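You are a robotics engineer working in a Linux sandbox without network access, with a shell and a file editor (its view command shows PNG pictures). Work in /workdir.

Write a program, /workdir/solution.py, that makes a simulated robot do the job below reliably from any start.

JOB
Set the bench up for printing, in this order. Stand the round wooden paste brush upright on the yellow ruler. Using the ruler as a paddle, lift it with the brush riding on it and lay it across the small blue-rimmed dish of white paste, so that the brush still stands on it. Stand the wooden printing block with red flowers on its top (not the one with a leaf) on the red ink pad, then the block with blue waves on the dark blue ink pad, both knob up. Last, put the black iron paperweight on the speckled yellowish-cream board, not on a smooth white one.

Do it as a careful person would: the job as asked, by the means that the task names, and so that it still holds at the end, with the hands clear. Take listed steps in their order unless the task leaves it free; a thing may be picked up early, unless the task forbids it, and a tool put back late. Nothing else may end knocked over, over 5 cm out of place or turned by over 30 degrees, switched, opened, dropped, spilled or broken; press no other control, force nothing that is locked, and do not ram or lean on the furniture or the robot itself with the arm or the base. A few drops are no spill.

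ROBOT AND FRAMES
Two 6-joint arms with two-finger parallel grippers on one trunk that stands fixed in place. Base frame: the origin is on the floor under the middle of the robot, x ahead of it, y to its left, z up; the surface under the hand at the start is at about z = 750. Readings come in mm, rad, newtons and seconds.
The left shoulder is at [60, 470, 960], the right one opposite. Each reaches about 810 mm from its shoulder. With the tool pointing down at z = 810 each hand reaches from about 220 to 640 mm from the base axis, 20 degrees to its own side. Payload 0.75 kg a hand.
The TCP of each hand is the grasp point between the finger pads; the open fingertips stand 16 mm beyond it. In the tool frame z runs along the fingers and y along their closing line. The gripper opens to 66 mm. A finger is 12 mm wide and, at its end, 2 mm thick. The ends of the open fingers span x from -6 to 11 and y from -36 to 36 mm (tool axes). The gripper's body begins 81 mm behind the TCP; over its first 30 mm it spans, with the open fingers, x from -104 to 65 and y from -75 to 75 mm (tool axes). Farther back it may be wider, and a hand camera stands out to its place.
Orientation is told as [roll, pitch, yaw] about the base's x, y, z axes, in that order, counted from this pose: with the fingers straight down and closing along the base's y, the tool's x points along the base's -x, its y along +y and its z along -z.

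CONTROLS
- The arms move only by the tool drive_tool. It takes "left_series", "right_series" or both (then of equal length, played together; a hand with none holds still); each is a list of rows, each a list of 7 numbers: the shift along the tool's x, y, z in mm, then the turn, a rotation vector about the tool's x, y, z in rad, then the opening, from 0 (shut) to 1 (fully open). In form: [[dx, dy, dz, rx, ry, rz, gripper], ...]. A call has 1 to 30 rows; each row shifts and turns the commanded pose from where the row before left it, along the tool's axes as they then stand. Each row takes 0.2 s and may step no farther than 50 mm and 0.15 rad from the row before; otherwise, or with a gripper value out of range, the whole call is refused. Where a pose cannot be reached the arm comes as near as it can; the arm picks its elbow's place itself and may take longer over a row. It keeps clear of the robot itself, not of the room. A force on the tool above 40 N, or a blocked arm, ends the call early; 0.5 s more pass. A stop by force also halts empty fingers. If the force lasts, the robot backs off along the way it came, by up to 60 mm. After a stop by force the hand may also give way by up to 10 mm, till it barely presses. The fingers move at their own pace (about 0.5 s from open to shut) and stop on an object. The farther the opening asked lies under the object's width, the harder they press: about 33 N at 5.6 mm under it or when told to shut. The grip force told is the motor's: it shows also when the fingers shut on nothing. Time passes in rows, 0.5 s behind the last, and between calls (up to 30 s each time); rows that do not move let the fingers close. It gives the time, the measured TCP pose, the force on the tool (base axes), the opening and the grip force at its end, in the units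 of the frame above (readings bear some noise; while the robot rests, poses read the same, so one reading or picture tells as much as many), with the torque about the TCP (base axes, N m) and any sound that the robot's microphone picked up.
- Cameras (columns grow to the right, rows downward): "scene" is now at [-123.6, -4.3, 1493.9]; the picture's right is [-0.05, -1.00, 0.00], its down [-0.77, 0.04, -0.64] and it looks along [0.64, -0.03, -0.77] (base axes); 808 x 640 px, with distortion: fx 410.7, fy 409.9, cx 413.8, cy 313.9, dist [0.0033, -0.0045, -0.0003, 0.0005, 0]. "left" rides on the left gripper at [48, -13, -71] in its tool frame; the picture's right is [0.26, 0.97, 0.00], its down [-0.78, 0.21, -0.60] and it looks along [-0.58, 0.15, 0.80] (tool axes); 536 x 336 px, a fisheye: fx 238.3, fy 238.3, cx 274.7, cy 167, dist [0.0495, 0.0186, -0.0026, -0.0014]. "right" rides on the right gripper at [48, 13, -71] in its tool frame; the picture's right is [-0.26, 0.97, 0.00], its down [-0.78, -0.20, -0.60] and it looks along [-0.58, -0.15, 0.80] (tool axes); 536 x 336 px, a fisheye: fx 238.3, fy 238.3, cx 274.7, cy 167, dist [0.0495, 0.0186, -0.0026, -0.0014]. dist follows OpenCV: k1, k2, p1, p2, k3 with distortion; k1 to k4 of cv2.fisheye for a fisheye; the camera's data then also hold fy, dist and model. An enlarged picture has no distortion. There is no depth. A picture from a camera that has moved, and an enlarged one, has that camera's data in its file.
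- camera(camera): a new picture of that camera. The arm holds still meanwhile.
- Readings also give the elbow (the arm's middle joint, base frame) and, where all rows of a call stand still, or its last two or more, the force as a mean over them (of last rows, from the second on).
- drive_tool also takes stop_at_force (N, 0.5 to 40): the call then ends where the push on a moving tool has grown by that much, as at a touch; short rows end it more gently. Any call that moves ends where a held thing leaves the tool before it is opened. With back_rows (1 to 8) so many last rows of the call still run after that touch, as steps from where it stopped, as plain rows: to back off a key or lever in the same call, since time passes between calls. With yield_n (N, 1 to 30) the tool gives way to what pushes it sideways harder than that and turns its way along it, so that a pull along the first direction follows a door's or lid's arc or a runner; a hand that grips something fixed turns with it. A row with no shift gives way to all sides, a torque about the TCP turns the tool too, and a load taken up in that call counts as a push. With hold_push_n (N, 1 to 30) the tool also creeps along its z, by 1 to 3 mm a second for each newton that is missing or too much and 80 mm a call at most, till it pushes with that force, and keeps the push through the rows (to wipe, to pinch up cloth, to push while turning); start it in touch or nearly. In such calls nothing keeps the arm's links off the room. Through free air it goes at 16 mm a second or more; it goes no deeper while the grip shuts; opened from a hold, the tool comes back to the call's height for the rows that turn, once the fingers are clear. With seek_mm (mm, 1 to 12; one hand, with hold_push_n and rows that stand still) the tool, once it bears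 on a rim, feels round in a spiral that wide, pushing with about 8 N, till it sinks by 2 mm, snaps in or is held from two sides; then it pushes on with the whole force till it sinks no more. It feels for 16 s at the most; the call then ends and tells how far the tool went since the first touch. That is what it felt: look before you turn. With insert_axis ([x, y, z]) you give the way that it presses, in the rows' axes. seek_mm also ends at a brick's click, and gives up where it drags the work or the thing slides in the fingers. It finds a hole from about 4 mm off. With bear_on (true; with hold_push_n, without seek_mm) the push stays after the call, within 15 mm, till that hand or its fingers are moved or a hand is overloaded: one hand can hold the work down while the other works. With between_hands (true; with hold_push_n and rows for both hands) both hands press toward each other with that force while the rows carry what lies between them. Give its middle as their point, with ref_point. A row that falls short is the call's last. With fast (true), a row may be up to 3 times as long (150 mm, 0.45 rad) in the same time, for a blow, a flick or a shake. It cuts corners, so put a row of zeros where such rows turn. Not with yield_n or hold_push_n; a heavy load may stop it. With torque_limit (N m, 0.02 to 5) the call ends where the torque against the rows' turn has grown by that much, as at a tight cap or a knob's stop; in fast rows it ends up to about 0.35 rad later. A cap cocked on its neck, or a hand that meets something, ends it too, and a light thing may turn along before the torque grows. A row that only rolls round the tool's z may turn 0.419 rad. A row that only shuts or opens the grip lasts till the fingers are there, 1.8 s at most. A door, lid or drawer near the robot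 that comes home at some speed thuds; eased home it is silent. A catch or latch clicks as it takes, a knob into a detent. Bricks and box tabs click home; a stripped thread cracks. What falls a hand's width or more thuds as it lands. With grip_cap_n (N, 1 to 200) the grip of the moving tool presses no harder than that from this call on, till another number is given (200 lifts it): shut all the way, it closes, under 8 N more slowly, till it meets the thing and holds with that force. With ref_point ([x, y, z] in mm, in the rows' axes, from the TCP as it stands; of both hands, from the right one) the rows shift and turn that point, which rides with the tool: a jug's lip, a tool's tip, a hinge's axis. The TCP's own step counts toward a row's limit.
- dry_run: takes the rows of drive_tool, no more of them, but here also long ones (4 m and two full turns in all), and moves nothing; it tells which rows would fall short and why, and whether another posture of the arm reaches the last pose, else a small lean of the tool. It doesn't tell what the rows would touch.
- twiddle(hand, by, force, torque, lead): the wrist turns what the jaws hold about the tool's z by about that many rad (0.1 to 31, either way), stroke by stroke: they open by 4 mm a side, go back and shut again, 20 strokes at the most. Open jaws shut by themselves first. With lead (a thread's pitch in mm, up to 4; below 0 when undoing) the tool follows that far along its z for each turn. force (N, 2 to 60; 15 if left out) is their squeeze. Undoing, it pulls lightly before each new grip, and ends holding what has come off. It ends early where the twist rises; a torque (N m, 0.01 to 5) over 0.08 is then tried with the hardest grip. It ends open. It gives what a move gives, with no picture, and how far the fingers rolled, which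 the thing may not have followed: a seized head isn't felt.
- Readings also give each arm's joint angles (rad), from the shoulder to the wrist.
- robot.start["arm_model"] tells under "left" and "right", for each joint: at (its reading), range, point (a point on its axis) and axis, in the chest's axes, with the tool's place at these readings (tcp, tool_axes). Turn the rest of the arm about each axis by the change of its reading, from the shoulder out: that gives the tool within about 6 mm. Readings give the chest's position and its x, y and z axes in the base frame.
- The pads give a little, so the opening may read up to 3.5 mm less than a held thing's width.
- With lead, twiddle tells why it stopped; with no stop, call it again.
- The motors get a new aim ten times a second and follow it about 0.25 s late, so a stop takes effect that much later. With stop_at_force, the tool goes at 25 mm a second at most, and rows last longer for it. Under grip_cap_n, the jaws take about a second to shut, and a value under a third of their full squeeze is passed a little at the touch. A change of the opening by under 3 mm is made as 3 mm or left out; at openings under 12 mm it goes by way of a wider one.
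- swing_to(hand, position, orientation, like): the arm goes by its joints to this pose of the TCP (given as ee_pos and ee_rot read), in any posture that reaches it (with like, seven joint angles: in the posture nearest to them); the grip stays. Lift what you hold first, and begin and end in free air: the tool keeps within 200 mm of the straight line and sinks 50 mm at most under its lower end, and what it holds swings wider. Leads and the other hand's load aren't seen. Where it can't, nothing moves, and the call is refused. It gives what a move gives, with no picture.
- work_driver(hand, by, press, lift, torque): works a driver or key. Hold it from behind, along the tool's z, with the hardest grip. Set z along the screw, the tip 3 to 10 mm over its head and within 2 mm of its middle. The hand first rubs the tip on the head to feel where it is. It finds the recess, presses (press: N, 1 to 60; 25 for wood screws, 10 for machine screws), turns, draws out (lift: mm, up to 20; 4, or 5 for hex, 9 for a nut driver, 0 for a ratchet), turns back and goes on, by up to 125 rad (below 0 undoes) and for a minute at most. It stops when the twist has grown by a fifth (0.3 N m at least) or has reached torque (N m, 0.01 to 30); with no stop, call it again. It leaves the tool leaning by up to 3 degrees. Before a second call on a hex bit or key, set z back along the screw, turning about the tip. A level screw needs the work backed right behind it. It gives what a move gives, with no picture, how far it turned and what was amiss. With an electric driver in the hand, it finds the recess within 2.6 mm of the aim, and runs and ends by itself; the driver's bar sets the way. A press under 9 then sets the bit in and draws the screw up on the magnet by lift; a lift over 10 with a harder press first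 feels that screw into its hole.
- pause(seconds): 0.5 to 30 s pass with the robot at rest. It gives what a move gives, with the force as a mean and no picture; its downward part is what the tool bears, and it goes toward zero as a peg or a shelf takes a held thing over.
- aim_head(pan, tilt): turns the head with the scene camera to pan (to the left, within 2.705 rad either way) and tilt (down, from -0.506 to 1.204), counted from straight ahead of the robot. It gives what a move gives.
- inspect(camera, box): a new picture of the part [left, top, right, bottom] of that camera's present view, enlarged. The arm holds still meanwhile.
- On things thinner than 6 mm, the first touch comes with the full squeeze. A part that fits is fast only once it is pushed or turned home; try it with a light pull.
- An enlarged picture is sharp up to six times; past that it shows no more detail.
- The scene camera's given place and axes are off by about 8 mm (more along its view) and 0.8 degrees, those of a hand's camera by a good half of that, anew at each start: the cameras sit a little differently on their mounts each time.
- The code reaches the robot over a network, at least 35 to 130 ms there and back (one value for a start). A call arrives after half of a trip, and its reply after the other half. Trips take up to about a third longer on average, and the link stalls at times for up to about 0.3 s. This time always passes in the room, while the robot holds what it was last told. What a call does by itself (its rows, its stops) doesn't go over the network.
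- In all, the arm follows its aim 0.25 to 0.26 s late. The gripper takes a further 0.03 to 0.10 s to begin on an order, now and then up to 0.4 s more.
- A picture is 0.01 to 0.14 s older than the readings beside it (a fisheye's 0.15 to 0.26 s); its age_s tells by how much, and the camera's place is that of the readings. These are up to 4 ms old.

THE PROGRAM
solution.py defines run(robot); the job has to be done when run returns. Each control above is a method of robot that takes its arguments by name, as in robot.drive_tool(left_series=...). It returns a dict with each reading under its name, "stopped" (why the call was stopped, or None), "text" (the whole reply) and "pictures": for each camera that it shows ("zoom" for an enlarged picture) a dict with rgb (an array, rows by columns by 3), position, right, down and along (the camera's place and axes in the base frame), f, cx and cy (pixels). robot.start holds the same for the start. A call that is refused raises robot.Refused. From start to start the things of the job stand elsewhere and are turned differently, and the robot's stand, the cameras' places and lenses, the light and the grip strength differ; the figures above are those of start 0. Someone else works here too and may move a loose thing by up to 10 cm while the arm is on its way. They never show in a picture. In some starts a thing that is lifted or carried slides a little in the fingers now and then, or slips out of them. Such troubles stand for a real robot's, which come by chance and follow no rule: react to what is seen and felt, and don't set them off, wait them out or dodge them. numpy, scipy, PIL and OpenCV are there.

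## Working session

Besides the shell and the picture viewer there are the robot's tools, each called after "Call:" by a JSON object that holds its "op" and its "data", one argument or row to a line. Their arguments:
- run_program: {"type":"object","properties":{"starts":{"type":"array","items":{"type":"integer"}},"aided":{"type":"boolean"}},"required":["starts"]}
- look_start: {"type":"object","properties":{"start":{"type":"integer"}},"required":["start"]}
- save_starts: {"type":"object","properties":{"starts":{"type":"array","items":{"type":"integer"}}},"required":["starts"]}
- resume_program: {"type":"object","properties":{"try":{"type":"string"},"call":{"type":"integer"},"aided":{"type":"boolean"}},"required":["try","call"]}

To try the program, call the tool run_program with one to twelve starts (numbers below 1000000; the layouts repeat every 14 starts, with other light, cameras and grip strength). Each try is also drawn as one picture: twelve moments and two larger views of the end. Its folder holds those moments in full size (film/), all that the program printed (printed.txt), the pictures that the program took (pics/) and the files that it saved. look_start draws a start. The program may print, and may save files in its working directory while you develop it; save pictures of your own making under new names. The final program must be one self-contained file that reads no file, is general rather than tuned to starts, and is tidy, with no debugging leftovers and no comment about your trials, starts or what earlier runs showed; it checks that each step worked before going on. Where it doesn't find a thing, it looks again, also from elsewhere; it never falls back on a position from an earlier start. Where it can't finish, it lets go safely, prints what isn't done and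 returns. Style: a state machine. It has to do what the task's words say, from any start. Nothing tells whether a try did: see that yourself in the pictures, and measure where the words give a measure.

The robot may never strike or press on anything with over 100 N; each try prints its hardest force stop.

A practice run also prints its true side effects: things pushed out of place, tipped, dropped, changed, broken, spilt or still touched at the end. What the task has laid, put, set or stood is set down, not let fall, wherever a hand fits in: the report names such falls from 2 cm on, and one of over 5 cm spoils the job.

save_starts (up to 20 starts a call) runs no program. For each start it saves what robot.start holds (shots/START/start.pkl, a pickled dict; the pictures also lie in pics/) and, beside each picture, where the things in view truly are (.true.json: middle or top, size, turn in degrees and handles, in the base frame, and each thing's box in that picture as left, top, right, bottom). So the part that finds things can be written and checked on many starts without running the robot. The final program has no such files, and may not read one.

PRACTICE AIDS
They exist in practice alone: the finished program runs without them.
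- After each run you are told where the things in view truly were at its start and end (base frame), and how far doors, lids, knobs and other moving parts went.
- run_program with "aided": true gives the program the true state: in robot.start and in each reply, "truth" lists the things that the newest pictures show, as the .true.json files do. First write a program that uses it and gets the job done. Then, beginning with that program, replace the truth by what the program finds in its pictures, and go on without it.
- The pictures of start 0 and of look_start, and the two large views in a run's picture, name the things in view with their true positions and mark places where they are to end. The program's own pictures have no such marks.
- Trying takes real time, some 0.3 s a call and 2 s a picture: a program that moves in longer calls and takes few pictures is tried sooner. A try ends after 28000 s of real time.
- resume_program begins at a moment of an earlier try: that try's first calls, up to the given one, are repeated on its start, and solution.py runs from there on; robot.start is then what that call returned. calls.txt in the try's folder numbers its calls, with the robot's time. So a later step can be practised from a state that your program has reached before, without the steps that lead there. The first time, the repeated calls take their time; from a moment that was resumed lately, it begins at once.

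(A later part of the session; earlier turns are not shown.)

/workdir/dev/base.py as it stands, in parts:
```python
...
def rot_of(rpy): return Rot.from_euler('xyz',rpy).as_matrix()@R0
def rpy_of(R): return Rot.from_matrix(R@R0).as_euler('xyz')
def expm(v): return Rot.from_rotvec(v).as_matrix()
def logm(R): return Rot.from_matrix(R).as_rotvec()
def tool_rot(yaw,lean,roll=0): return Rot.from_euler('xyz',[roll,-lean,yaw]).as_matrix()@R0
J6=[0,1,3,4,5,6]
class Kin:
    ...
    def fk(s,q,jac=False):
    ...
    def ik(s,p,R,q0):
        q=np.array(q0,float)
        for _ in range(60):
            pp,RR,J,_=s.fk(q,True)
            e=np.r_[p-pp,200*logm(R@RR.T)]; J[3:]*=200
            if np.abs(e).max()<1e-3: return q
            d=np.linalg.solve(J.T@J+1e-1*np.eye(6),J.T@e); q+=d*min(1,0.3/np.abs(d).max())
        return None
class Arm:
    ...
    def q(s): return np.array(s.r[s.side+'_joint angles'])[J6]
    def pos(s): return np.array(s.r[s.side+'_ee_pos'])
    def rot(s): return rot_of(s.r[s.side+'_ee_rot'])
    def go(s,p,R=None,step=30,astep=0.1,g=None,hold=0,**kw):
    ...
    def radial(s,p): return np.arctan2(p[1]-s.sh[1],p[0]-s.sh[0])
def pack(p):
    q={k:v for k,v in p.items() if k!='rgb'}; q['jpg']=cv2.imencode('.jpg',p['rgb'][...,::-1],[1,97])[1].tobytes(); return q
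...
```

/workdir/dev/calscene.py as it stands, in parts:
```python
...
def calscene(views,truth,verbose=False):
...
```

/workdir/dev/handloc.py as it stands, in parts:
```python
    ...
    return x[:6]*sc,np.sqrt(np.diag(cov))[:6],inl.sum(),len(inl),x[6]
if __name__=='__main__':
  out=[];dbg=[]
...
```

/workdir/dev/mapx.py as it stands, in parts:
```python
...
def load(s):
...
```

```bash
cd /workdir
cat > dev/e3.py <<'E'
def run(robot):
    log=[]; rng=np.random.default_rng(2)
    L=Arm(robot,'left',log); Rr=Arm(robot,'right',log)
    log.append(dict(kind='start',r={k:v for k,v in robot.start.items() if k!='pictures'}))
    park={'left':[330,520,1020],'right':[330,-520,1020]}
    def swing(a,p,R):
        a.r=robot.swing_to(hand=a.side,position=list(map(float,p)),orientation=rpy_of(R).tolist()); a.p=np.array(p,float); a.R=R
        print('swing',a.r['t'],a.pos()-a.p,logm(a.rot()@R.T).round(4))
        a.r=robot.pause(seconds=2); print('  later',a.pos()-a.p,logm(a.rot()@R.T).round(4))
    for a in (L,Rr): swing(a,park[a.side],tool_rot(0,0))
    robot.aim_head(pan=0.0,tilt=0.95)
    def goq(a,q,n):
        q0=a.qc.copy(); rows=[]
        for i in range(1,n+1):
            p,R=a.kin.fk(q0+(q-q0)*i/n); rows.append([*map(float,a.R.T@(p-a.p)),*map(float,logm(a.R.T@R)),a.g]); a.p,a.R=p,R
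        a.qc=q.copy(); a.r=robot.drive_tool(**{a.side+'_series':rows})
        log.append(dict(kind='q',side=a.side,qc=q.copy(),n=n,q=a.kin.ik(a.pos(),a.rot(),a.q()),t=a.r['t'],F=a.r[a.side+'_contact_force']))
    for a in (L,Rr):
        sg=1 if a.side=='left' else -1
        for p in ([300,sg*330,930],[400,sg*200,930],[430,sg*70,930]):
            swing(a,p,tool_rot(a.radial(p),0.2)); a.qc=a.kin.ik(a.p,a.R,a.q())
            for d in (1,-1):
                for k in range(10): goq(a,a.qc+d*0.008*np.array([1,1,-1,1,1,1]),1)
                goq(a,a.qc,3); goq(a,a.qc,10)
            for d,n in ((1,2),(-1,2),(1,15),(-1,15)):
                goq(a,a.qc+d*0.09*np.array([1,1,-1,1,1,1]),n); goq(a,a.qc,3)
        swing(a,[400,sg*100,900],tool_rot(-sg*.8,0.0))
        for g in (1,.6,.3,0):
            a.go(a.p,g=g,hold=4); robot.pause(seconds=.5)
            r=robot.inspect(camera=a.side,box=[170,50,380,190]); log.append(dict(kind='tips',side=a.side,pic=pack(r['pictures']['zoom']),r=log[-1]['r']))
        a.go(a.p,g=1,hold=3)
        if a is L:
            for yaw in (-1.57,0,1.3):
                a.go([350,60,880],tool_rot(yaw,0)); r=robot.inspect(camera='scene',box=[310,150,470,310])
        swing(a,park[a.side],tool_rot(0,0))
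    pickle.dump(log,open('log.pkl','wb'))
E
cat dev/base.py dev/e3.py > solution.py
```

```text
(no output)
```

Call:
{"op": "run_program", "data": {
  "starts": [0,3]
}}

```text
start 0: the program ran to its end; ended at 304 s after 249 calls; force stops 0; side effects: none; picture: runs/004_start0/film.png
truly, at the start (base frame, mm): round paste brush middle [416.0, 229.0, 797.0], turned 147.0 degrees; ruler middle [320.0, -50.0, 751.0], turned -90.0 degrees; dish of rice paste middle [406.0, -27.0, 761.0], turned 89.0 degrees; plum printing block middle [275.0, -265.0, 786.0], turned 169.0 degrees; red pigment pad middle [536.0, -335.0, 759.0], turned 156.0 degrees; wave printing block middle [435.0, -198.0, 786.0], turned -100.0 degrees; indigo pigment pad middle [540.0, -160.0, 759.0], turned -90.0 degrees; iron paperweight middle [291.0, 166.0, 770.0], turned -134.0 degrees; rough cream art board middle [575.0, 253.0, 751.0], turned 90.0 degrees; sponge middle [550.0, 115.0, 766.0]; kitchen scale tare button middle [624.0, -175.0, 769.0], slid to -0.0 (shut 0.0, open 2.0); rinsing bowl middle [730.0, 130.0, 784.0], turned -90.0 degrees; blank art board middle [560.0, 410.0, 751.0], turned -92.0 degrees; kitchen scale middle [710.0, -120.0, 759.0], turned -90.0 degrees
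truly, at the end (base frame, mm): round paste brush middle [416.0, 229.0, 797.0], turned 147.0 degrees; ruler middle [320.0, -50.0, 751.0], turned -90.0 degrees; dish of rice paste middle [406.0, -27.0, 761.0], turned 89.0 degrees; plum printing block middle [275.0, -265.0, 786.0], turned 169.0 degrees; red pigment pad middle [536.0, -335.0, 759.0], turned 156.0 degrees; wave printing block middle [435.0, -198.0, 786.0], turned -100.0 degrees; indigo pigment pad middle [540.0, -160.0, 759.0], turned -90.0 degrees; iron paperweight middle [291.0, 166.0, 770.0], turned -134.0 degrees; rough cream art board middle [575.0, 253.0, 751.0], turned 90.0 degrees; pink cards in an open sleeve middle [320.0, -600.0, 751.0], turned -90.0 degrees; blue wave gift box lid middle [540.0, -590.0, 779.0], turned -88.0 degrees; blue wave gift box middle [540.0, -590.0, 770.0], turned -88.0 degrees; blank art board middle [560.0, 560.0, 751.0], turned -87.0 degrees; blank art board middle [560.0, 410.0, 751.0], turned -92.0 degrees; wave paper offcut middle [540.0, 675.0, 750.0], turned -6.0 degrees; cream pulp coaster middle [540.0, 770.0, 751.0], turned -85.0 degrees
truly, parts that move: kitchen scale tare button slides from 0 (shut) to 2 (open) mm: -0 at the start, -0 to -0 on the way, -0 at the end
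swing 1.8 [ 2.5 -0.4 -6.7] [-0.002  0.025  0.   ]
  later [ 1.5 -0.1 -7.4] [-0.003  0.026  0.   ]
swing 6.2 [ 1.9  1.3 -6.8] [ 0.005   0.03   -0.0001]
  later [ 1.2  1.1 -7.5] [ 0.005   0.03   -0.0001]
swing 11.4 [-0.7  1.2 -6.5] [0.0173 0.0258 0.0044]
  later [-1.3  1.  -7.1] [ 0.0163  0.0241 -0.0006]
swing 51.8 [-3.   3.7 -4.9] [0.0065 0.0051 0.0025]
  later [-1.9  2.9 -5.1] [0.0065 0.0051 0.0025]
swing 92.1 [-1.7  3.3 -7. ] [0.0125 0.0116 0.0023]
  later [-1.2  2.6 -6.6] [0.0125 0.0116 0.0023]
swing 131.8 [ -0.3   0.1 -16.9] [ 0.0201  0.0166 -0.005 ]
  later [ -1.1   1.2 -17. ] [ 0.0237  0.0201 -0.005 ]
swing 159.6 [ 3.   0.  -7.1] [-0.003  0.021  0.   ]
  later [ 2.3  0.1 -7.5] [-0.003  0.021  0.   ]
swing 163.7 [ 0.2 -1.4 -4.1] [-0.0118  0.0163 -0.0025]
  later [-0.9 -0.6 -4.6] [-0.0118  0.0163 -0.0015]
swing 204.0 [-3.7 -4.1 -5. ] [-0.0112  0.0078 -0.0029]
  later [-2.9 -2.4 -5.2] [-0.0112  0.0078 -0.0029]
swing 244.3 [-1.8 -4.1 -7.5] [-0.0139  0.0129 -0.0023]
  later [-1.7 -3.2 -7.3] [-0.0132  0.0122 -0.0003]
swing 283.8 [ -0.4  -0.6 -18.8] [-0.0186  0.0181 -0.001 ]
  later [ -1.6  -2.3 -18.4] [-0.0279  0.0243  0.    ]
swing 301.2 [ 3.4  0.3 -7. ] [0.003 0.023 0.004]
  later [ 2.3  0.2 -7.4] [0.0039 0.026  0.0039]

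start 3: the program ran to its end; ended at 305 s after 249 calls; force stops 0; side effects: none; picture: runs/004_start3/film.png
truly, at the start (base frame, mm): round paste brush middle [363.0, 190.0, 797.0], turned 7.0 degrees; ruler middle [258.0, -38.0, 751.0], turned 80.0 degrees; dish of rice paste middle [388.0, 55.0, 761.0], turned -162.0 degrees; plum printing block middle [346.0, -323.0, 786.0], turned 46.0 degrees; red pigment pad middle [511.0, -266.0, 759.0], turned -6.0 degrees; wave printing block middle [351.0, -192.0, 786.0], turned 68.0 degrees; indigo pigment pad middle [540.0, -110.0, 759.0], turned -90.0 degrees; iron paperweight middle [411.0, 302.0, 770.0], turned 155.0 degrees; rough cream art board middle [555.0, 310.0, 751.0], turned -88.0 degrees; sponge middle [550.0, 165.0, 766.0]; kitchen scale tare button middle [624.0, -125.0, 769.0], slid to -0.0 (shut 0.0, open 2.0); kitchen scale middle [710.0, -70.0, 759.0], turned -90.0 degrees; blank art board middle [560.0, 460.0, 751.0], turned -92.0 degrees; rinsing bowl middle [730.0, 180.0, 784.0], turned -90.0 degrees; pink cards in an open sleeve middle [320.0, -550.0, 751.0], turned -90.0 degrees; blue wave gift box lid middle [540.0, -540.0, 779.0], turned -88.0 degrees
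truly, at the end (base frame, mm): round paste brush middle [363.0, 190.0, 797.0], turned 7.0 degrees; ruler middle [258.0, -38.0, 751.0], turned 80.0 degrees; dish of rice paste middle [388.0, 55.0, 761.0], turned -162.0 degrees; plum printing block middle [346.0, -323.0, 786.0], turned 46.0 degrees; red pigment pad middle [511.0, -266.0, 759.0], turned -6.0 degrees; wave printing block middle [351.0, -192.0, 786.0], turned 68.0 degrees; indigo pigment pad middle [540.0, -110.0, 759.0], turned -90.0 degrees; iron paperweight middle [411.0, 302.0, 770.0], turned 155.0 degrees; rough cream art board middle [555.0, 310.0, 751.0], turned -88.0 degrees; pink cards in an open sleeve middle [320.0, -550.0, 751.0], turned -90.0 degrees; blue wave gift box lid middle [540.0, -540.0, 779.0], turned -88.0 degrees; blue wave gift box middle [540.0, -540.0, 770.0], turned -88.0 degrees; blank art board middle [560.0, 460.0, 751.0], turned -92.0 degrees; blank art board middle [560.0, 610.0, 751.0], turned -87.0 degrees; wave paper offcut middle [540.0, 725.0, 750.0], turned -6.0 degrees
truly, parts that move: kitchen scale tare button slides from 0 (shut) to 2 (open) mm: -0 at the start, -0 to -0 on the way, -0 at the end
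swing 1.8 [ 2.6  0.1 -7.1] [-0.003  0.019  0.   ]
  later [ 2.   0.6 -7.3] [-0.005   0.021   0.0021]
swing 6.1 [ 3.2  0.5 -7.4] [ 0.005   0.021  -0.0021]
  later [ 2.2 -0.1 -7.8] [ 0.006   0.022  -0.0031]
swing 11.3 [ 0.1  2.8 -6.4] [0.0156 0.0268 0.0021]
  later [-0.9  1.8 -6.6] [ 0.0146  0.025  -0.0009]
swing 51.9 [-2.3  4.2 -4.4] [0.0091 0.0068 0.0047]
  later [-1.4  3.1 -4.4] [0.0091 0.0068 0.0047]
swing 92.3 [-1.1  4.2 -6.5] [0.0111 0.013  0.004 ]
  later [-0.9  3.3 -6.1] [0.0125 0.0116 0.0043]
swing 132.2 [  0.4   0.7 -16.1] [ 0.0172  0.0167 -0.001 ]
  later [ -0.4   1.6 -16.8] [ 0.0215  0.0209 -0.001 ]
swing 159.6 [ 3.3 -0.3 -6.7] [-0.001  0.023  0.003]
  later [ 2.5  0.  -7. ] [-0.001  0.024  0.003]
swing 163.7 [-0.5 -2.4 -6.4] [-0.0168  0.0249 -0.0024]
  later [-1.3 -2.3 -6.7] [-0.0178  0.0267 -0.0014]
swing 204.4 [-2.8 -3.8 -4.9] [-0.0065  0.0114 -0.0018]
  later [-1.9 -2.9 -4.7] [-0.0075  0.0094 -0.0011]
swing 244.9 [-1.7 -3.6 -7.4] [-0.0125  0.0116 -0.0043]
  later [-1.2 -2.7 -6.7] [-0.011   0.0102 -0.0043]
swing 285.1 [  0.3  -1.3 -17.7] [-0.0173  0.0195  0.003 ]
  later [ -1.3  -2.7 -17.9] [-0.0237  0.0258 -0.002 ]
swing 302.7 [ 3.3  0.4 -7.3] [0.003 0.025 0.002]
  later [ 2.3 -0.2 -7.4] [ 0.005   0.026  -0.0001]
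```

```bash
cd /workdir; python3 - <<'E'
import sys; sys.path.insert(0,'/workdir/dev')
from vis import *
import matplotlib
E
python3 - <<'E'
import sys; sys.path.insert(0,'/workdir/dev')
from vis import *
log=pickle.load(open('/workdir/runs/004_start0/log.pkl','rb'))
Q=[e for e in log if e['kind']=='q']
print(len(Q))
for i,e in enumerate(Q[32:64]):
    print(e['n'],'%.1f'%(e['t']-Q[31+i]['t']),((e['qc']-Q[32]['qc'])*1000).round(0)[:1],'err',((e['qc']-e['q'])*1000).round(1),e['F'])
import glob
z=sorted(glob.glob('/workdir/runs/004_start0/pics/*zoom.png'))
ims=[cv2.imread(f) for f in z]
g=lambda im:(255*(im/255.)**.5).astype(np.uint8)
top=np.hstack([cv2.resize(ims[i],(400,267)) for i in(0,1,3,7)])
bot=np.hstack([g(cv2.resize(ims[i],(533,533))) for i in(4,5,6)])
cv2.imwrite('v/a.png',np.vstack([g(top)[:,:1599],bot]))
E
```

```text
192
1 4.7 [0.] err [ 3.3 -1.8 -8.8  1.3 -0.4  4. ] [-11.6, 10.6, -3.2]
1 0.8 [8.] err [  2.5   1.2 -14.6   6.1   4.5   6.1] [-11.5, 10.6, -2.3]
1 0.7 [16.] err [  1.3  -1.8 -12.9   7.6  -0.8   0.5] [-11.0, 10.7, -1.1]
1 0.8 [24.] err [  4.3  -0.5 -15.7   3.9   5.1   6.9] [-11.6, 10.4, -1.9]
1 0.7 [32.] err [  0.8  -1.3 -12.5   9.    2.3  -2.3] [-12.2, 10.2, -2.6]
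1 0.8 [40.] err [  4.9  -3.2 -12.2  -0.5   4.2   3.9] [-10.9, 11.3, -2.5]
1 0.7 [48.] err [  2.8  -2.3 -13.4   4.7   3.9   4.8] [-10.2, 9.8, -1.8]
1 0.8 [56.] err [  1.6   1.7 -15.8   8.7   2.5  -1.7] [-10.5, 10.7, -1.8]
1 0.7 [64.] err [  7.7   3.  -19.   -1.5   5.8   8.4] [-11.1, 11.3, -1.3]
1 0.8 [72.] err [  3.    1.4 -18.    4.8   8.2   7.1] [-10.8, 11.5, -1.2]
3 1.1 [72.] err [  2.4  -1.3 -13.6   3.    1.2  -0.1] [-10.2, 11.6, -1.9]
10 2.6 [72.] err [  2.3  -1.6 -12.5   1.9   0.5   0.3] [-9.7, 8.9, -0.7]
1 0.7 [64.] err [-0.6 -9.6 -4.6 -1.8 -6.8 -6.7] [-1.3, -0.2, 1.7]
1 0.8 [56.] err [ -3.4 -18.9   3.9  -0.8 -10.7  -4.7] [5.4, -6.6, 3.5]
1 0.8 [48.] err [  0.4 -26.1   3.3  -6.8  -7.8  -1.4] [6.4, -5.5, 1.6]
1 0.7 [40.] err [ -0.  -34.3   1.1  -5.7  -7.8   2.9] [11.2, -10.0, 0.2]
1 0.9 [32.] err [ -1.8 -38.7  -3.8   1.3  -5.5  -3.3] [14.1, -12.2, -2.1]
1 0.7 [24.] err [  0.8 -39.2  -4.5  -4.3   1.1   0.6] [13.6, -11.6, -1.6]
1 0.8 [16.] err [  1.6 -39.6  -0.7  -5.6  -3.8   1.8] [13.1, -12.5, -1.6]
1 0.7 [8.] err [  3.1 -40.8   1.3  -9.   -6.2   7.8] [14.2, -12.2, -2.3]
1 0.9 [0.] err [  3.3 -38.6  -0.1  -8.9  -5.1   4.7] [13.3, -12.0, -1.3]
1 0.7 [-8.] err [ -0.5 -39.9   1.3  -4.   -6.4  -2.4] [13.3, -11.0, -2.0]
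3 1.2 [-8.] err [  0.4 -38.2   0.   -4.1  -4.8  -1.4] [12.2, -11.4, -1.7]
10 2.5 [-8.] err [  1.  -37.1  -1.3  -4.2  -4.7  -0.7] [10.9, -9.4, -1.6]
2 1.0 [82.] err [ 1.6 -2.7 -6.1  4.7 -3.1  0. ] [-11.4, 11.8, -2.7]
3 1.1 [82.] err [ 1.9 -4.4 -3.8  0.1 -3.4  2.5] [-10.9, 11.2, -0.9]
2 1.0 [-8.] err [ -2.1 -41.3   5.6  -4.5  -9.3  -5.7] [13.6, -10.2, -0.9]
3 1.1 [-8.] err [ -0.2 -35.3  -1.3  -4.   -2.3  -2. ] [13.4, -11.6, -1.5]
15 3.6 [82.] err [  0.5  -3.2 -13.    7.6   5.7   2.1] [-11.6, 10.8, -2.6]
3 1.2 [82.] err [ -0.   -4.8 -11.6  -0.1   4.9   1.3] [-11.0, 10.9, -2.3]
15 3.5 [-8.] err [ -2.  -44.3   7.7   0.6 -10.4  -3.4] [13.0, -11.4, -1.2]
3 1.2 [-8.] err [ -1.5 -43.    6.3   0.7  -9.3  -4. ] [12.7, -11.0, -1.3]Traceback (most recent call last):
  File "<stdin>", line 3, in <module>
ModuleNotFoundError: No module named 'matplotlib'
```

View /workdir/v/a.png

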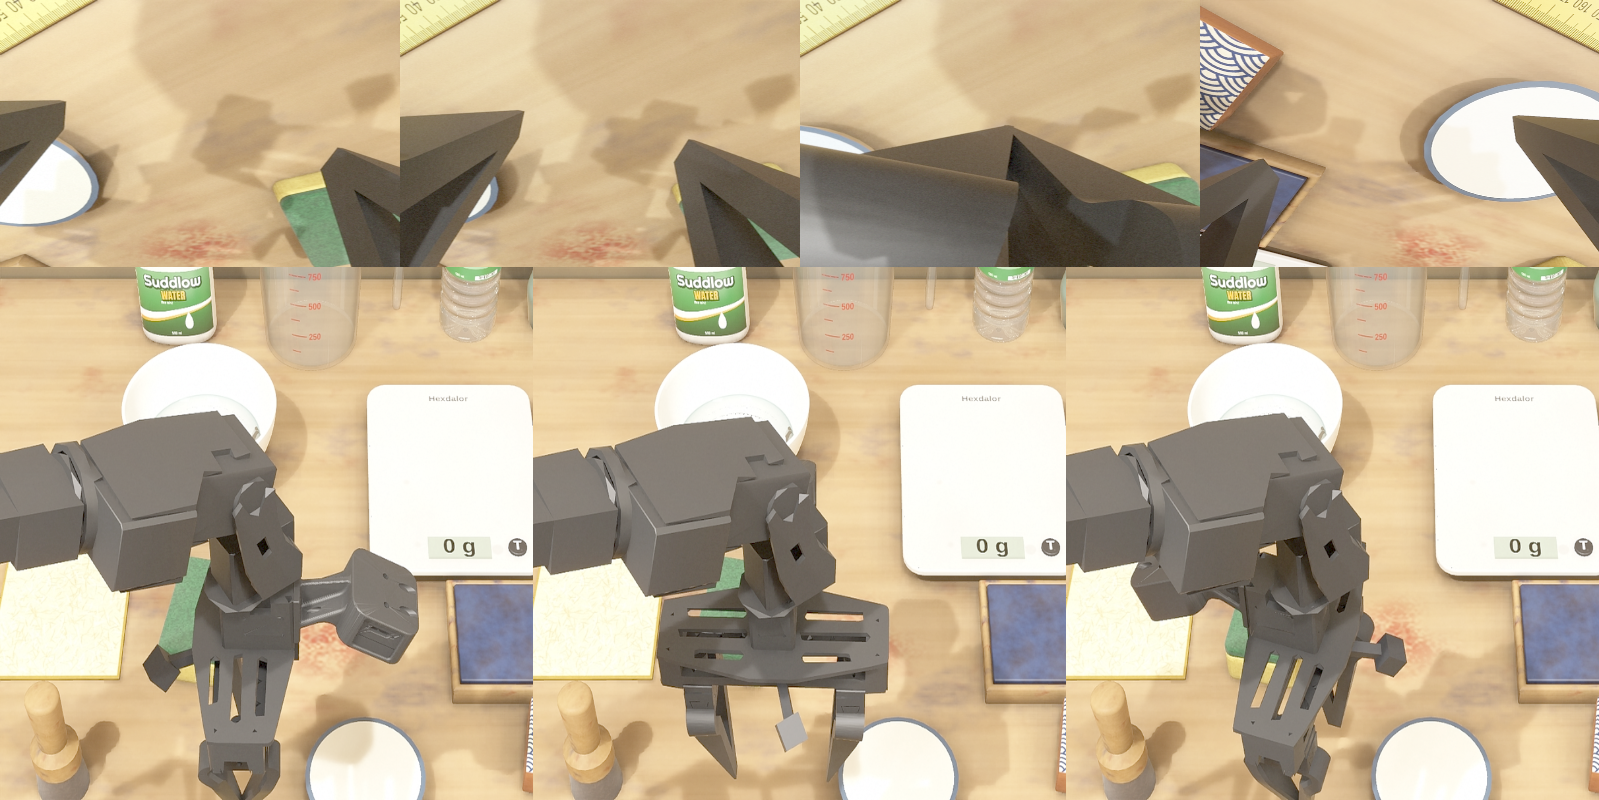

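```bash
cd /workdir; python3 - <<'E'
import sys; sys.path.insert(0,'/workdir/dev')
from vis import *
for s in(0,3):
  log=pickle.load(open(f'/workdir/runs/004_start{s}/log.pkl','rb'))
  Q=[e for e in log if e['kind']=='q']
  for b in range(6):
    B=Q[32*b:32*b+32]; K=Kin(log[0]['r']['arm_model'][B[0]['side']])
    e=np.array([x['qc']-x['q'] for x in B])*1000*[1,1,1,1,1,1]
    up=e[[6,7,8,9,28]].mean(0); dn=e[[18,19,20,21,30]].mean(0)
    p,R,J,P=K.fk(B[5]['q'],True); rad=lambda X:np.linalg.norm((X-P[1])[:2])
    print(s,B[0]['side'],'elbow r %.0f wrist r %.0f tcp r %.0f'%(rad(P[2]),rad(P[4]),rad(p)),'mid',((up+dn)/2).round(1),'half',((up-dn)/2*[1,1,-1,1,1,1]).round(1))
# from the random-move data
for s in(0,3,7):
  log=pickle.load(open(f'/workdir/runs/003_start{s}/log.pkl','rb')); st=log[0]['r']
  for side in('left','right'):
    K=Kin(st['arm_model'][side]); rows=[]
    for e in log:
        if e['kind']=='move' and e['side']==side:
            r=e['r']; q=np.array(r[side+'_joint angles'])[J6]; p,R,J,P=K.fk(q,True); qc=K.ik(e['p'],e['R'],q)
            rows.append(np.r_[q,qc-q,np.linalg.norm((P[4]-P[1])[:2]),np.linalg.norm((P[2]-P[1])[:2])])
    D=np.array(rows); dq=np.diff(D[:,:6],axis=0,prepend=D[:1,:6]); o=[]
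    for sg in(1,-1):
        m=dq[:,1]*sg>.05; k=np.polyfit(D[m,12],D[m,7]*1000,1); o+=[np.polyval(k,[250,400,550]).round(0),np.std(np.polyval(k,D[m,12])-D[m,7]*1000).round(1)]
    print(s,side,*o)
E
```

```text
0 left elbow r 13 wrist r 251 tcp r 280 mid [ -1.4 -14.2  -4.1   2.7  -1.8  -2.2] half [ 2.4 13.4  8.4  2.9  5.4  2. ]
0 left elbow r 132 wrist r 407 tcp r 435 mid [  2.1 -20.3  -7.   -0.3  -0.6   2.9] half [ 1.  20.4  8.9  5.1  5.8  1.2]
0 left elbow r 221 wrist r 515 tcp r 543 mid [ -0.2 -27.8  -5.4   1.   -0.9  -0.5] half [ 1.6 25.7 10.4  2.9  4.6  3.2]
0 right elbow r 14 wrist r 250 tcp r 279 mid [  0.7 -12.5  -4.6   1.   -3.6  -0.3] half [-1.2 15.8  8.   5.4  2.5 -3.1]
0 right elbow r 130 wrist r 405 tcp r 434 mid [ -1.3 -20.8  -7.3   0.6  -0.   -0.8] half [ 1.5 20.5 11.1  3.   6.7  1.1]
0 right elbow r 221 wrist r 514 tcp r 542 mid [  0.5 -26.8  -4.6   0.3  -3.6   1.2] half [ 2.3 23.1  8.9  2.3  4.7  2.9]
3 left elbow r 14 wrist r 251 tcp r 279 mid [ -0.  -12.3  -5.1   0.8  -1.8  -0.8] half [ 2.8 15.6  9.   4.7  6.1  1.6]
3 left elbow r 131 wrist r 406 tcp r 434 mid [ -0.4 -20.   -6.7   1.4  -0.8  -1. ] half [ 2.4 19.5  8.5  3.8  5.3  2.2]
3 left elbow r 222 wrist r 516 tcp r 542 mid [  0.  -26.2  -7.8   1.6   0.3  -1.5] half [ 2.8 23.   8.9  3.7  6.3  2.9]
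3 right elbow r 14 wrist r 250 tcp r 279 mid [ -1.2 -12.4  -6.3   0.2  -0.1  -0.5] half [ 1.6 13.8  7.9  3.9  4.   1.7]
3 right elbow r 132 wrist r 406 tcp r 435 mid [ -0.6 -22.3  -4.9   2.2  -1.5  -1.9] half [ 1.4 19.3  7.9  4.9  5.2  1.2]
3 right elbow r 222 wrist r 515 tcp r 543 mid [  0.7 -26.6  -7.    0.8  -0.7   1. ] half [ 1.6 22.5  8.6  4.   5.9  2.8]
0 left [17. 16. 15.] 5.5 [-12.  -8.  -4.] 14.9
0 right [19. 18. 16.] 4.2 [-12. -13. -14.] 14.0
3 left [21. 16. 10.] 2.7 [-17. -11.  -5.] 15.0
3 right [20. 18. 15.] 2.8 [-10. -11. -11.] 13.1
7 left [19. 17. 16.] 4.2 [-11.  -7.  -3.] 14.6
7 right [40. 27. 15.] 4.2 [ -8.  -9. -10.] 13.1
```

```bash
cd /workdir
cat > dev/arm2.py <<'E'
class Arm2:
    def __init__(s,robot,side,off):
        s.robot=robot; s.side=side; s.r=robot.start; s.kin=Kin(robot.start['arm_model'][side]); s.off=np.array(off); s.g=1; s.sh=s.kin.pt[1]
    def q(s): return s.kin.ik(np.array(s.r[s.side+'_ee_pos']),rot_of(s.r[s.side+'_ee_rot']),np.array(s.r[s.side+'_joint angles'])[J6])+s.off
    def pose(s): return s.kin.fk(s.q())
    def radial(s,p): return np.arctan2(p[1]-s.sh[1],p[0]-s.sh[0])
    def swing(s,p,R):
        s.r=s.robot.swing_to(hand=s.side,position=list(map(float,p)),orientation=rpy_of(R).tolist()); s.cp=np.array(p,float); s.cR=R
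        s.qc=s.kin.ik(s.cp,R,s.q()); s.qt=s.q(); s.dir=np.zeros(6)
    def fric(s,q):
        r=np.linalg.norm((s.kin.fk(q,True)[3][4]-s.sh)[:2])
        return np.array([0,-.051*r,-6,0,0,0])/1000,np.array([1.5,5+.035*r,8.5,3.5,5,1.5])/1000
    def send(s,Q,**kw):
        rows=[]
        for q in Q:
            p,R=s.kin.fk(q); rows.append([*map(float,s.cR.T@(p-s.cp)),*map(float,logm(s.cR.T@R)),s.g]); s.cp,s.cR=p,R
        s.qc=Q[-1].copy()
        for i in range(0,len(rows),30):
            s.r=s.robot.drive_tool(**{s.side+'_series':rows[i:i+30]},**kw)
            if s.r['stopped']: print('STOPPED',s.r['stopped'])
    def move(s,p,R,step=20,astep=.07,ease=True):
        p0,Ra=s.kin.fk(s.qt); p=np.array(p,float); rv=logm(Ra.T@R)
        n=int(np.ceil(max(1,np.linalg.norm(p-p0)/step,np.linalg.norm(rv)/astep)*1.5))+1
        Q=[];q=s.qt
        for i in range(1,n+1):
            t=i/n; t=t*t*(3-2*t)
            qn=s.kin.ik(p0+(p-p0)*t,Ra@expm(rv*t),q); assert qn is not None
            s.dir=np.clip(s.dir+(qn-q)/.0015,-1,1); q=qn
            mid,half=s.fric(q); Q.append(q-s.off+mid+half*s.dir*.95)
        s.qt=q; s.send(Q)
    def err(s):
        p,R=s.pose(); pt,Rt=s.kin.fk(s.qt); return np.r_[p-pt,logm(R@Rt.T)*1000]
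    def settle(s,tol=1.0,n=4):
        for k in range(n):
            e=s.err()
            if np.linalg.norm(e[:3])<tol and np.linalg.norm(e[3:])<10: break
            d=s.qt-s.q(); mid,half=s.fric(s.qt); need=np.abs(d)>np.array([1.2,1.2,1.5,3,3,6])/1000
            sg=np.sign(d); want=s.qt-s.off+mid+half*sg*.9
            same=s.qc+d*.8
            new=np.where(sg*s.dir>.5,same,np.where(sg>0,np.maximum(want,same),np.minimum(want,same)))
            s.dir=np.where(need,sg,s.dir); s.send([np.where(need,new,s.qc)]*2)
            print('      settle',e.round(1),'->',s.err().round(1))
    def grip(s,g,n=1,**kw):
        s.g=g; s.send([s.qc]*n,**kw); return s.r[s.side+'_finger_gap'],s.r[s.side+'_finger_force']
E
cat > dev/e4.py <<'E'
np.set_printoptions(suppress=True,precision=2)
def run(robot):
    L=Arm2(robot,'left',np.array([5,-3,4,-3,-9,-2])/1000); Rr=Arm2(robot,'right',np.array([18,3,-6,-43,-9,58])/1000)
    L.swing([330,520,1020],tool_rot(0,0)); Rr.swing([330,-520,1020],tool_rot(0,0))
    robot.aim_head(pan=0.0,tilt=0.95)
    def look(tag,box=(310,250,520,390)):
        r=robot.inspect(camera='scene',box=list(box)); T={t['name']:t for t in robot.camera(camera='scene')['truth']}
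        print(tag,'err',L.err().round(1),'F',L.r['left_contact_force'],'gap',L.r['left_finger_gap'],[(T[n]['centre'],T[n].get('yaw'),T[n].get('tilt'),T[n].get('foot_top_z')) for n in('round paste brush','ruler') if n in T])
    a=L; b=np.array([416,229,820.]); lean=.35; R=tool_rot(a.radial(b),lean)
    a.move(b+[0,0,90],R,40); a.move(b-R[:,2]*50,R); a.settle(); a.move(b,R,10); a.settle()
    print(a.grip(0,3)); look('gripped',(250,230,390,350))
    a.move(b+[0,0,25],R,10); look('lifted',(250,230,390,350))
    c=np.array([320,-50,823.]); R2=tool_rot(a.radial(c),lean)
    a.move(c+[0,0,20],R2,20); a.settle(); look('over')
    a.move(c-[0,0,4],R2,5); look('down'); a.grip(.7,3); look('open')
    a.move(c-R2[:,2]*30+[0,0,50],R2,15)
    for d,lean in((140,0),(140,.45),(85,.15)):
        g=np.array([320,-50+d,750+16*np.cos(lean)+6*np.sin(lean)]); R=tool_rot(-np.pi/2,lean)
        a.g=.7; a.move([g[0],g[1]+20,880],R,20); a.move(g+[0,0,15],R,15); a.settle(); a.move(g-[0,0,5],R,4); look('at ruler')
        print(a.grip(0,4)); look('shut')
        a.move(g+[0,0,15],R,4); look('up15'); robot.pause(seconds=5); look('later'); robot.camera(camera='left')
        a.move(g-[0,0,3],R,4); look('down'); a.grip(.7,3); a.move(g+[0,0,15],R,8); a.move([g[0],g[1]+20,880],R,20)
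E
cat dev/base.py dev/arm2.py dev/e4.py > solution.py
```

```text
(no output)
```

Call:
{"op": "run_program", "data": {
  "starts": [0],
  "aided": true
}}

```text
start 0: the program ran to its end; ended at 124 s after 103 calls; force stops 1, the hardest at 62 N; side effects: none; picture: runs/005_start0/film.png
truly, at the start (base frame, mm): round paste brush middle [416.0, 229.0, 797.0], turned 147.0 degrees; ruler middle [320.0, -50.0, 751.0], turned -90.0 degrees; dish of rice paste middle [406.0, -27.0, 761.0], turned 89.0 degrees; plum printing block middle [275.0, -265.0, 786.0], turned 169.0 degrees; red pigment pad middle [536.0, -335.0, 759.0], turned 156.0 degrees; wave printing block middle [435.0, -198.0, 786.0], turned -100.0 degrees; indigo pigment pad middle [540.0, -160.0, 759.0], turned -90.0 degrees; iron paperweight middle [291.0, 166.0, 770.0], turned -134.0 degrees; rough cream art board middle [575.0, 253.0, 751.0], turned 90.0 degrees; sponge middle [550.0, 115.0, 766.0]; kitchen scale tare button middle [624.0, -175.0, 769.0], slid to -0.0 (shut 0.0, open 2.0); rinsing bowl middle [730.0, 130.0, 784.0], turned -90.0 degrees; blank art board middle [560.0, 410.0, 751.0], turned -92.0 degrees; kitchen scale middle [710.0, -120.0, 759.0], turned -90.0 degrees
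truly, at the end (base frame, mm): round paste brush middle [318.0, -47.0, 800.0], turned 119.0 degrees; ruler middle [318.0, -48.0, 751.0], turned -90.0 degrees; dish of rice paste middle [406.0, -27.0, 761.0], turned 89.0 degrees; plum printing block middle [275.0, -265.0, 786.0], turned 169.0 degrees; red pigment pad middle [536.0, -335.0, 759.0], turned 156.0 degrees; wave printing block middle [435.0, -198.0, 786.0], turned -100.0 degrees; indigo pigment pad middle [540.0, -160.0, 759.0], turned -90.0 degrees; iron paperweight middle [291.0, 166.0, 770.0], turned -134.0 degrees; rough cream art board middle [575.0, 253.0, 751.0], turned 90.0 degrees; sponge middle [550.0, 115.0, 766.0]; pink cards in an open sleeve middle [320.0, -600.0, 751.0], turned -90.0 degrees; blue wave gift box lid middle [540.0, -590.0, 779.0], turned -88.0 degrees; blue wave gift box middle [540.0, -590.0, 770.0], turned -88.0 degrees; kitchen scale tare button middle [624.0, -175.0, 769.0], slid to -0.0 (shut 0.0, open 2.0); rinsing bowl middle [730.0, 130.0, 784.0], turned -90.0 degrees; kitchen scale middle [710.0, -120.0, 759.0], turned -90.0 degrees
truly, parts that move: kitchen scale tare button slides from 0 (shut) to 2 (open) mm: -0 at the start, -0 to -0 on the way, -0 at the end
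90.0, 0, [750.0, 753.0])]
      settle [ 0.8  0.1  0.9 -0.  -3.2 -1.5] -> [ 1.7 -1.6  1.  -4.1 -3.3  5.5]
      settle [ 1.7 -1.6  1.  -4.1 -3.3  5.5] -> [-1.1  1.  -1.6  0.9  5.8  6.1]
      settle [-1.1  1.  -1.6  0.9  5.8  6.1] -> [-0.7  0.6 -0.9  3.   3.1 -4.6]
      settle [-0.7  0.6 -0.9  3.   3.1 -4.6] -> [ 1.  -1.   0.3 -2.  -6.8 -8.8]
at ruler err [  2.2  -1.8   8.2 -10.4 -14.  -11.3] F [-11.4, 18.0, 24.5] gap 47.0 [([320.0, -51.0, 800.0], 118.0, 0, [753.0, 847.0]), ([320.0, -51.0, 751.0], -90.0, 0, [750.0, 753.0])]
STOPPED stopped in row 1 (left hand): the force on the tool passed its limit at 62 N (the readings are from after the stop); the commanded pose is now the measured one
(39.7, 0.2)
shut err [  1.5  -3.5   8.  -11.4 -13.1  -8.7] F [1.1, -3.8, -1.4] gap 39.7 [([321.0, -52.0, 800.0], 119.0, 0, [753.0, 847.0]), ([322.0, -52.0, 751.0], -89.0, 0, [750.0, 753.0])]
up15 err [ -1.9  -0.3   9.8  -7.   -5.9 -19.2] F [5.1, -7.5, -11.2] gap 32.7 [([317.0, -52.0, 811.0], 118.0, 4, [762.0, 860.0]), ([318.0, -49.0, 763.0], -90.0, 4, [750.0, 776.0])]
later err [ -1.9  -0.3   9.8  -7.   -5.9 -19.2] F [5.1, -7.5, -11.2] gap 32.7 [([317.0, -52.0, 812.0], 118.0, 4, [763.0, 861.0]), ([318.0, -48.0, 764.0], -90.0, 4, [750.0, 777.0])]
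down err [ -1.3  -1.1  11.5 -11.5  -9.5 -15.4] F [-7.1, 8.2, 6.4] gap 32.7 [([318.0, -50.0, 803.0], 118.0, 1, [755.0, 850.0]), ([319.0, -50.0, 754.0], -90.0, 1, [750.0, 759.0])]
      settle [ -1.2   1.3  12.3 -12.   -5.2 -13.4] -> [-0.9  0.3  2.5 -3.  -2.2 -4.8]
      settle [-0.9  0.3  2.5 -3.  -2.2 -4.8] -> [-0.7 -0.5  0.5 -3.1 -2.2 -3.9]
at ruler err [ -2.2   0.9  10.4  -7.   -5.2 -10.5] F [-2.4, 5.2, 5.2] gap 45.6 [([318.0, -48.0, 800.0], 119.0, 0, [753.0, 847.0]), ([319.0, -49.0, 751.0], -90.0, 0, [750.0, 753.0])]
(0.0, 25.4)
shut err [ -1.9  -0.6  10.3 -16.   -7.1 -18.2] F [-4.2, 6.2, 3.2] gap 0.0 [([318.0, -48.0, 800.0], 119.0, 0, [753.0, 847.0]), ([319.0, -49.0, 751.0], -90.0, 0, [750.0, 753.0])]
up15 err [ -2.1   0.1  11.3  -7.   -5.2 -13.4] F [1.5, -2.0, -8.6] gap 0.0 [([318.0, -47.0, 800.0], 119.0, 0, [753.0, 847.0]), ([318.0, -48.0, 751.0], -90.0, 0, [750.0, 753.0])]
later err [ -2.1   0.1  11.3  -7.   -5.2 -13.4] F [1.5, -2.0, -8.6] gap 0.0 [([318.0, -47.0, 800.0], 119.0, 0, [753.0, 847.0]), ([318.0, -48.0, 751.0], -90.0, 0, [750.0, 753.0])]
down err [ -2.1  -0.6  12.1  -7.   -5.2 -13.5] F [-1.4, 4.1, 6.2] gap 0.0 [([318.0, -47.0, 800.0], 119.0, 0, [753.0, 847.0]), ([318.0, -48.0, 751.0], -90.0, 0, [750.0, 753.0])]
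```

```bash
cd /workdir/runs/005_start0; head -34 printed.txt | cut -c1-220; cat > /workdir/dev/mont2.py <<'E'
import cv2,numpy as np,sys,glob
def mont(files,cols,w,out='/workdir/v/a.png',crop=None):
    ims=[]
    for f in files:
        im=cv2.imread(f)
        if crop: im=im[crop[1]:crop[3],crop[0]:crop[2]]
        im=cv2.resize(im,(w,int(w*im.shape[0]/im.shape[1])),interpolation=cv2.INTER_AREA); cv2.putText(im,f.split('/')[-1][:-4],(3,14),0,.5,(0,255,0),1); ims.append(im)
    h=max(i.shape[0] for i in ims); ims=[np.pad(i,((0,h-i.shape[0]),(0,0),(0,0))) for i in ims]
    while len(ims)%cols: ims.append(ims[0]*0)
    cv2.imwrite(out,np.vstack([np.hstack(ims[i:i+cols]) for i in range(0,len(ims),cols)]))
if __name__=='__main__': mont(sys.argv[3:],int(sys.argv[1]),int(sys.argv[2]))
E
python3 /workdir/dev/mont2.py 3 520 $(ls pics/*zoom.png | sed -n '2p;4p;6p;8p;11p') $(ls pics/*left.png | sed -n 2p)
```

```text
      settle [-0.3 -1.4 -0.6  3.6 -0.  -3.7] -> [-1.   1.8 -3.1 -0.2  6.1  4. ]
      settle [-1.   1.8 -3.1 -0.2  6.1  4. ] -> [-0.3  0.3 -0.4 -0.3  2.6  1.7]
      settle [ 0.5 -1.8  0.4  1.1 -3.2 -5.9] -> [ 0.7 -1.2 -0.3 -1.6  1.1 -0.6]
      settle [ 0.7 -1.2 -0.3 -1.6  1.1 -0.6] -> [-0.2  1.1 -1.3  3.9  1.  -1. ]
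      settle [-0.2  1.1 -1.3  3.9  1.  -1. ] -> [ 3.5 -1.6  1.7 -5.4 -4.8 -1.6]
      settle [ 3.5 -1.6  1.7 -5.4 -4.8 -1.6] -> [ 1.7 -0.2  0.9 -0.1 -4.8  7. ]
(23.8, 32.8)
gripped err [ 1.2 -0.3  0.8 -2.7 -5.4  9.3] F [10.4, -8.4, -0.6] gap 23.8 [([417.0, 230.0, 797.0], 148.0, 1, [750.0, 845.0]), ([320.0, -50.0, 751.0], -90.0, 0, [750.0, 753.0])]
lifted err [ 0.2 -0.3 -1.6  4.1  5.7 -6.7] F [-0.2, 0.0, -10.5] gap 23.8 [([416.0, 230.0, 820.0], 147.0, 1, [773.0, 868.0]), ([320.0, -50.0, 751.0], -90.0, 0, [750.0, 753.0])]
      settle [-0.   1.3 -1.7  3.9  3.4 -0.6] -> [-1.4 -0.3 -0.3  3.9  3.4 -0.6]
      settle [-1.4 -0.3 -0.3  3.9  3.4 -0.6] -> [-0.8 -0.8 -0.5 -2.4  0.3 -0.6]
      settle [-0.8 -0.8 -0.5 -2.4  0.3 -0.6] -> [-0.2  1.4 -1.   7.5  5.2 -0.6]
      settle [-0.2  1.4 -1.   7.5  5.2 -0.6] -> [-0.6  0.6 -0.4  3.9  3.4 -0.6]
over err [-0.6  0.6 -0.4  3.9  3.4 -0.6] F [7.9, -13.4, -4.0] gap 23.8 [([320.0, -47.0, 818.0], 118.0, 1, [770.0, 865.0]), ([320.0, -50.0, 751.0], -90.0, 0, [750.0, 753.0])]
down err [ -0.3  -1.9   5.7 -10.4  -1.6  -1.4] F [-0.4, -1.2, 11.7] gap 23.8 [([320.0, -50.0, 800.0], 118.0, 1, [753.0, 847.0]), ([320.0, -50.0, 751.0], -90.0, 0, [750.0, 753.0])]
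open err [  0.   -2.1   5.6 -11.3  -4.2  -2.8] F [1.3, -0.5, 1.0] gap 45.6 [([320.0, -50.0, 800.0], 118.0, 0, [753.0, 847.0]), ([320.0, -50.0, 751.0], -90.0, 0, [750.0, 753.0])]
      settle [ 1.2 -0.2  0.6  3.7 -3.4 -0.1] -> [ 0.9 -1.9  0.5 -3.3 -1.5 -0. ]
      settle [ 0.9 -1.9  0.5 -3.3 -1.5 -0. ] -> [-0.2  0.  -0.5 -0.3  0.6 -0. ]
at ruler err [ 0.2 -0.2  6.5 -5.3 -1.4 -0.1] F [-3.5, 5.6, 17.0] gap 45.1 [([320.0, -50.0, 800.0], 118.0, 0, [753.0, 847.0]), ([320.0, -50.0, 751.0], -90.0, 0, [750.0, 753.0])]
(32.7, 33.1)
shut err [ 0.3 -0.5  6.4 -7.3 -1.4 -0.1] F [-2.4, 5.7, 17.9] gap 32.7 [([320.0, -50.0, 800.0], 117.0, 0, [753.0, 847.0]), ([320.0, -50.0, 752.0], -90.0, 0, [750.0, 753.0])]
up15 err [-1.1  0.7 -3.1  5.7  5.6  2. ] F [1.9, -2.1, -9.6] gap 32.7 [([319.0, -49.0, 810.0], 117.0, 0, [763.0, 857.0]), ([319.0, -49.0, 762.0], -90.0, 0, [760.0, 764.0])]
later err [-1.1  0.7 -3.1  5.7  5.6  2. ] F [1.9, -2.1, -9.6] gap 32.7 [([320.0, -51.0, 813.0], 117.0, 0, [766.0, 860.0]), ([320.0, -51.0, 764.0], -90.0, 0, [762.0, 766.0])]
down err [-0.4 -0.9  4.6 -1.3  0.6  1.9] F [-2.1, 2.6, 14.2] gap 32.7 [([320.0, -51.0, 800.0], 118.0, 0, [753.0, 847.0]), ([320.0, -51.0, 752.0], -90.0, 0, [750.0, 753.0])]
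      settle [ 0.8  0.1  0.9 -0.  -3.2 -1.5] -> [ 1.7 -1.6  1.  -4.1 -3.3  5.5]
      settle [ 1.7 -1.6  1.  -4.1 -3.3  5.5] -> [-1.1  1.  -1.6  0.9  5.8  6.1]
      settle [-1.1  1.  -1.6  0.9  5.8  6.1] -> [-0.7  0.6 -0.9  3.   3.1 -4.6]
      settle [-0.7  0.6 -0.9  3.   3.1 -4.6] -> [ 1.  -1.   0.3 -2.  -6.8 -8.8]
at ruler err [  2.2  -1.8   8.2 -10.4 -14.  -11.3] F [-11.4, 18.0, 24.5] gap 47.0 [([320.0, -51.0, 800.0], 118.0, 0, [753.0, 847.0]), ([320.0, -51.0, 751.0], -90.0, 0, [750.0, 753.0])]
STOPPED stopped in row 1 (left hand): the force on the tool passed its limit at 62 N (the readings are from after the stop); the commanded pose is now the measured one
(39.7, 0.2)
shut err [  1.5  -3.5   8.  -11.4 -13.1  -8.7] F [1.1, -3.8, -1.4] gap 39.7 [([321.0, -52.0, 800.0], 119.0, 0, [753.0, 847.0]), ([322.0, -52.0, 751.0], -89.0, 0, [750.0, 753.0])]
up15 err [ -1.9  -0.3   9.8  -7.   -5.9 -19.2] F [5.1, -7.5, -11.2] gap 32.7 [([317.0, -52.0, 811.0], 118.0, 4, [762.0, 860.0]), ([318.0, -49.0, 763.0], -90.0, 4, [750.0, 776.0])]
later err [ -1.9  -0.3   9.8  -7.   -5.9 -19.2] F [5.1, -7.5, -11.2] gap 32.7 [([317.0, -52.0, 812.0], 118.0, 4, [763.0, 861.0]), ([318.0, -48.0, 764.0], -90.0, 4, [750.0, 777.0])]
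```

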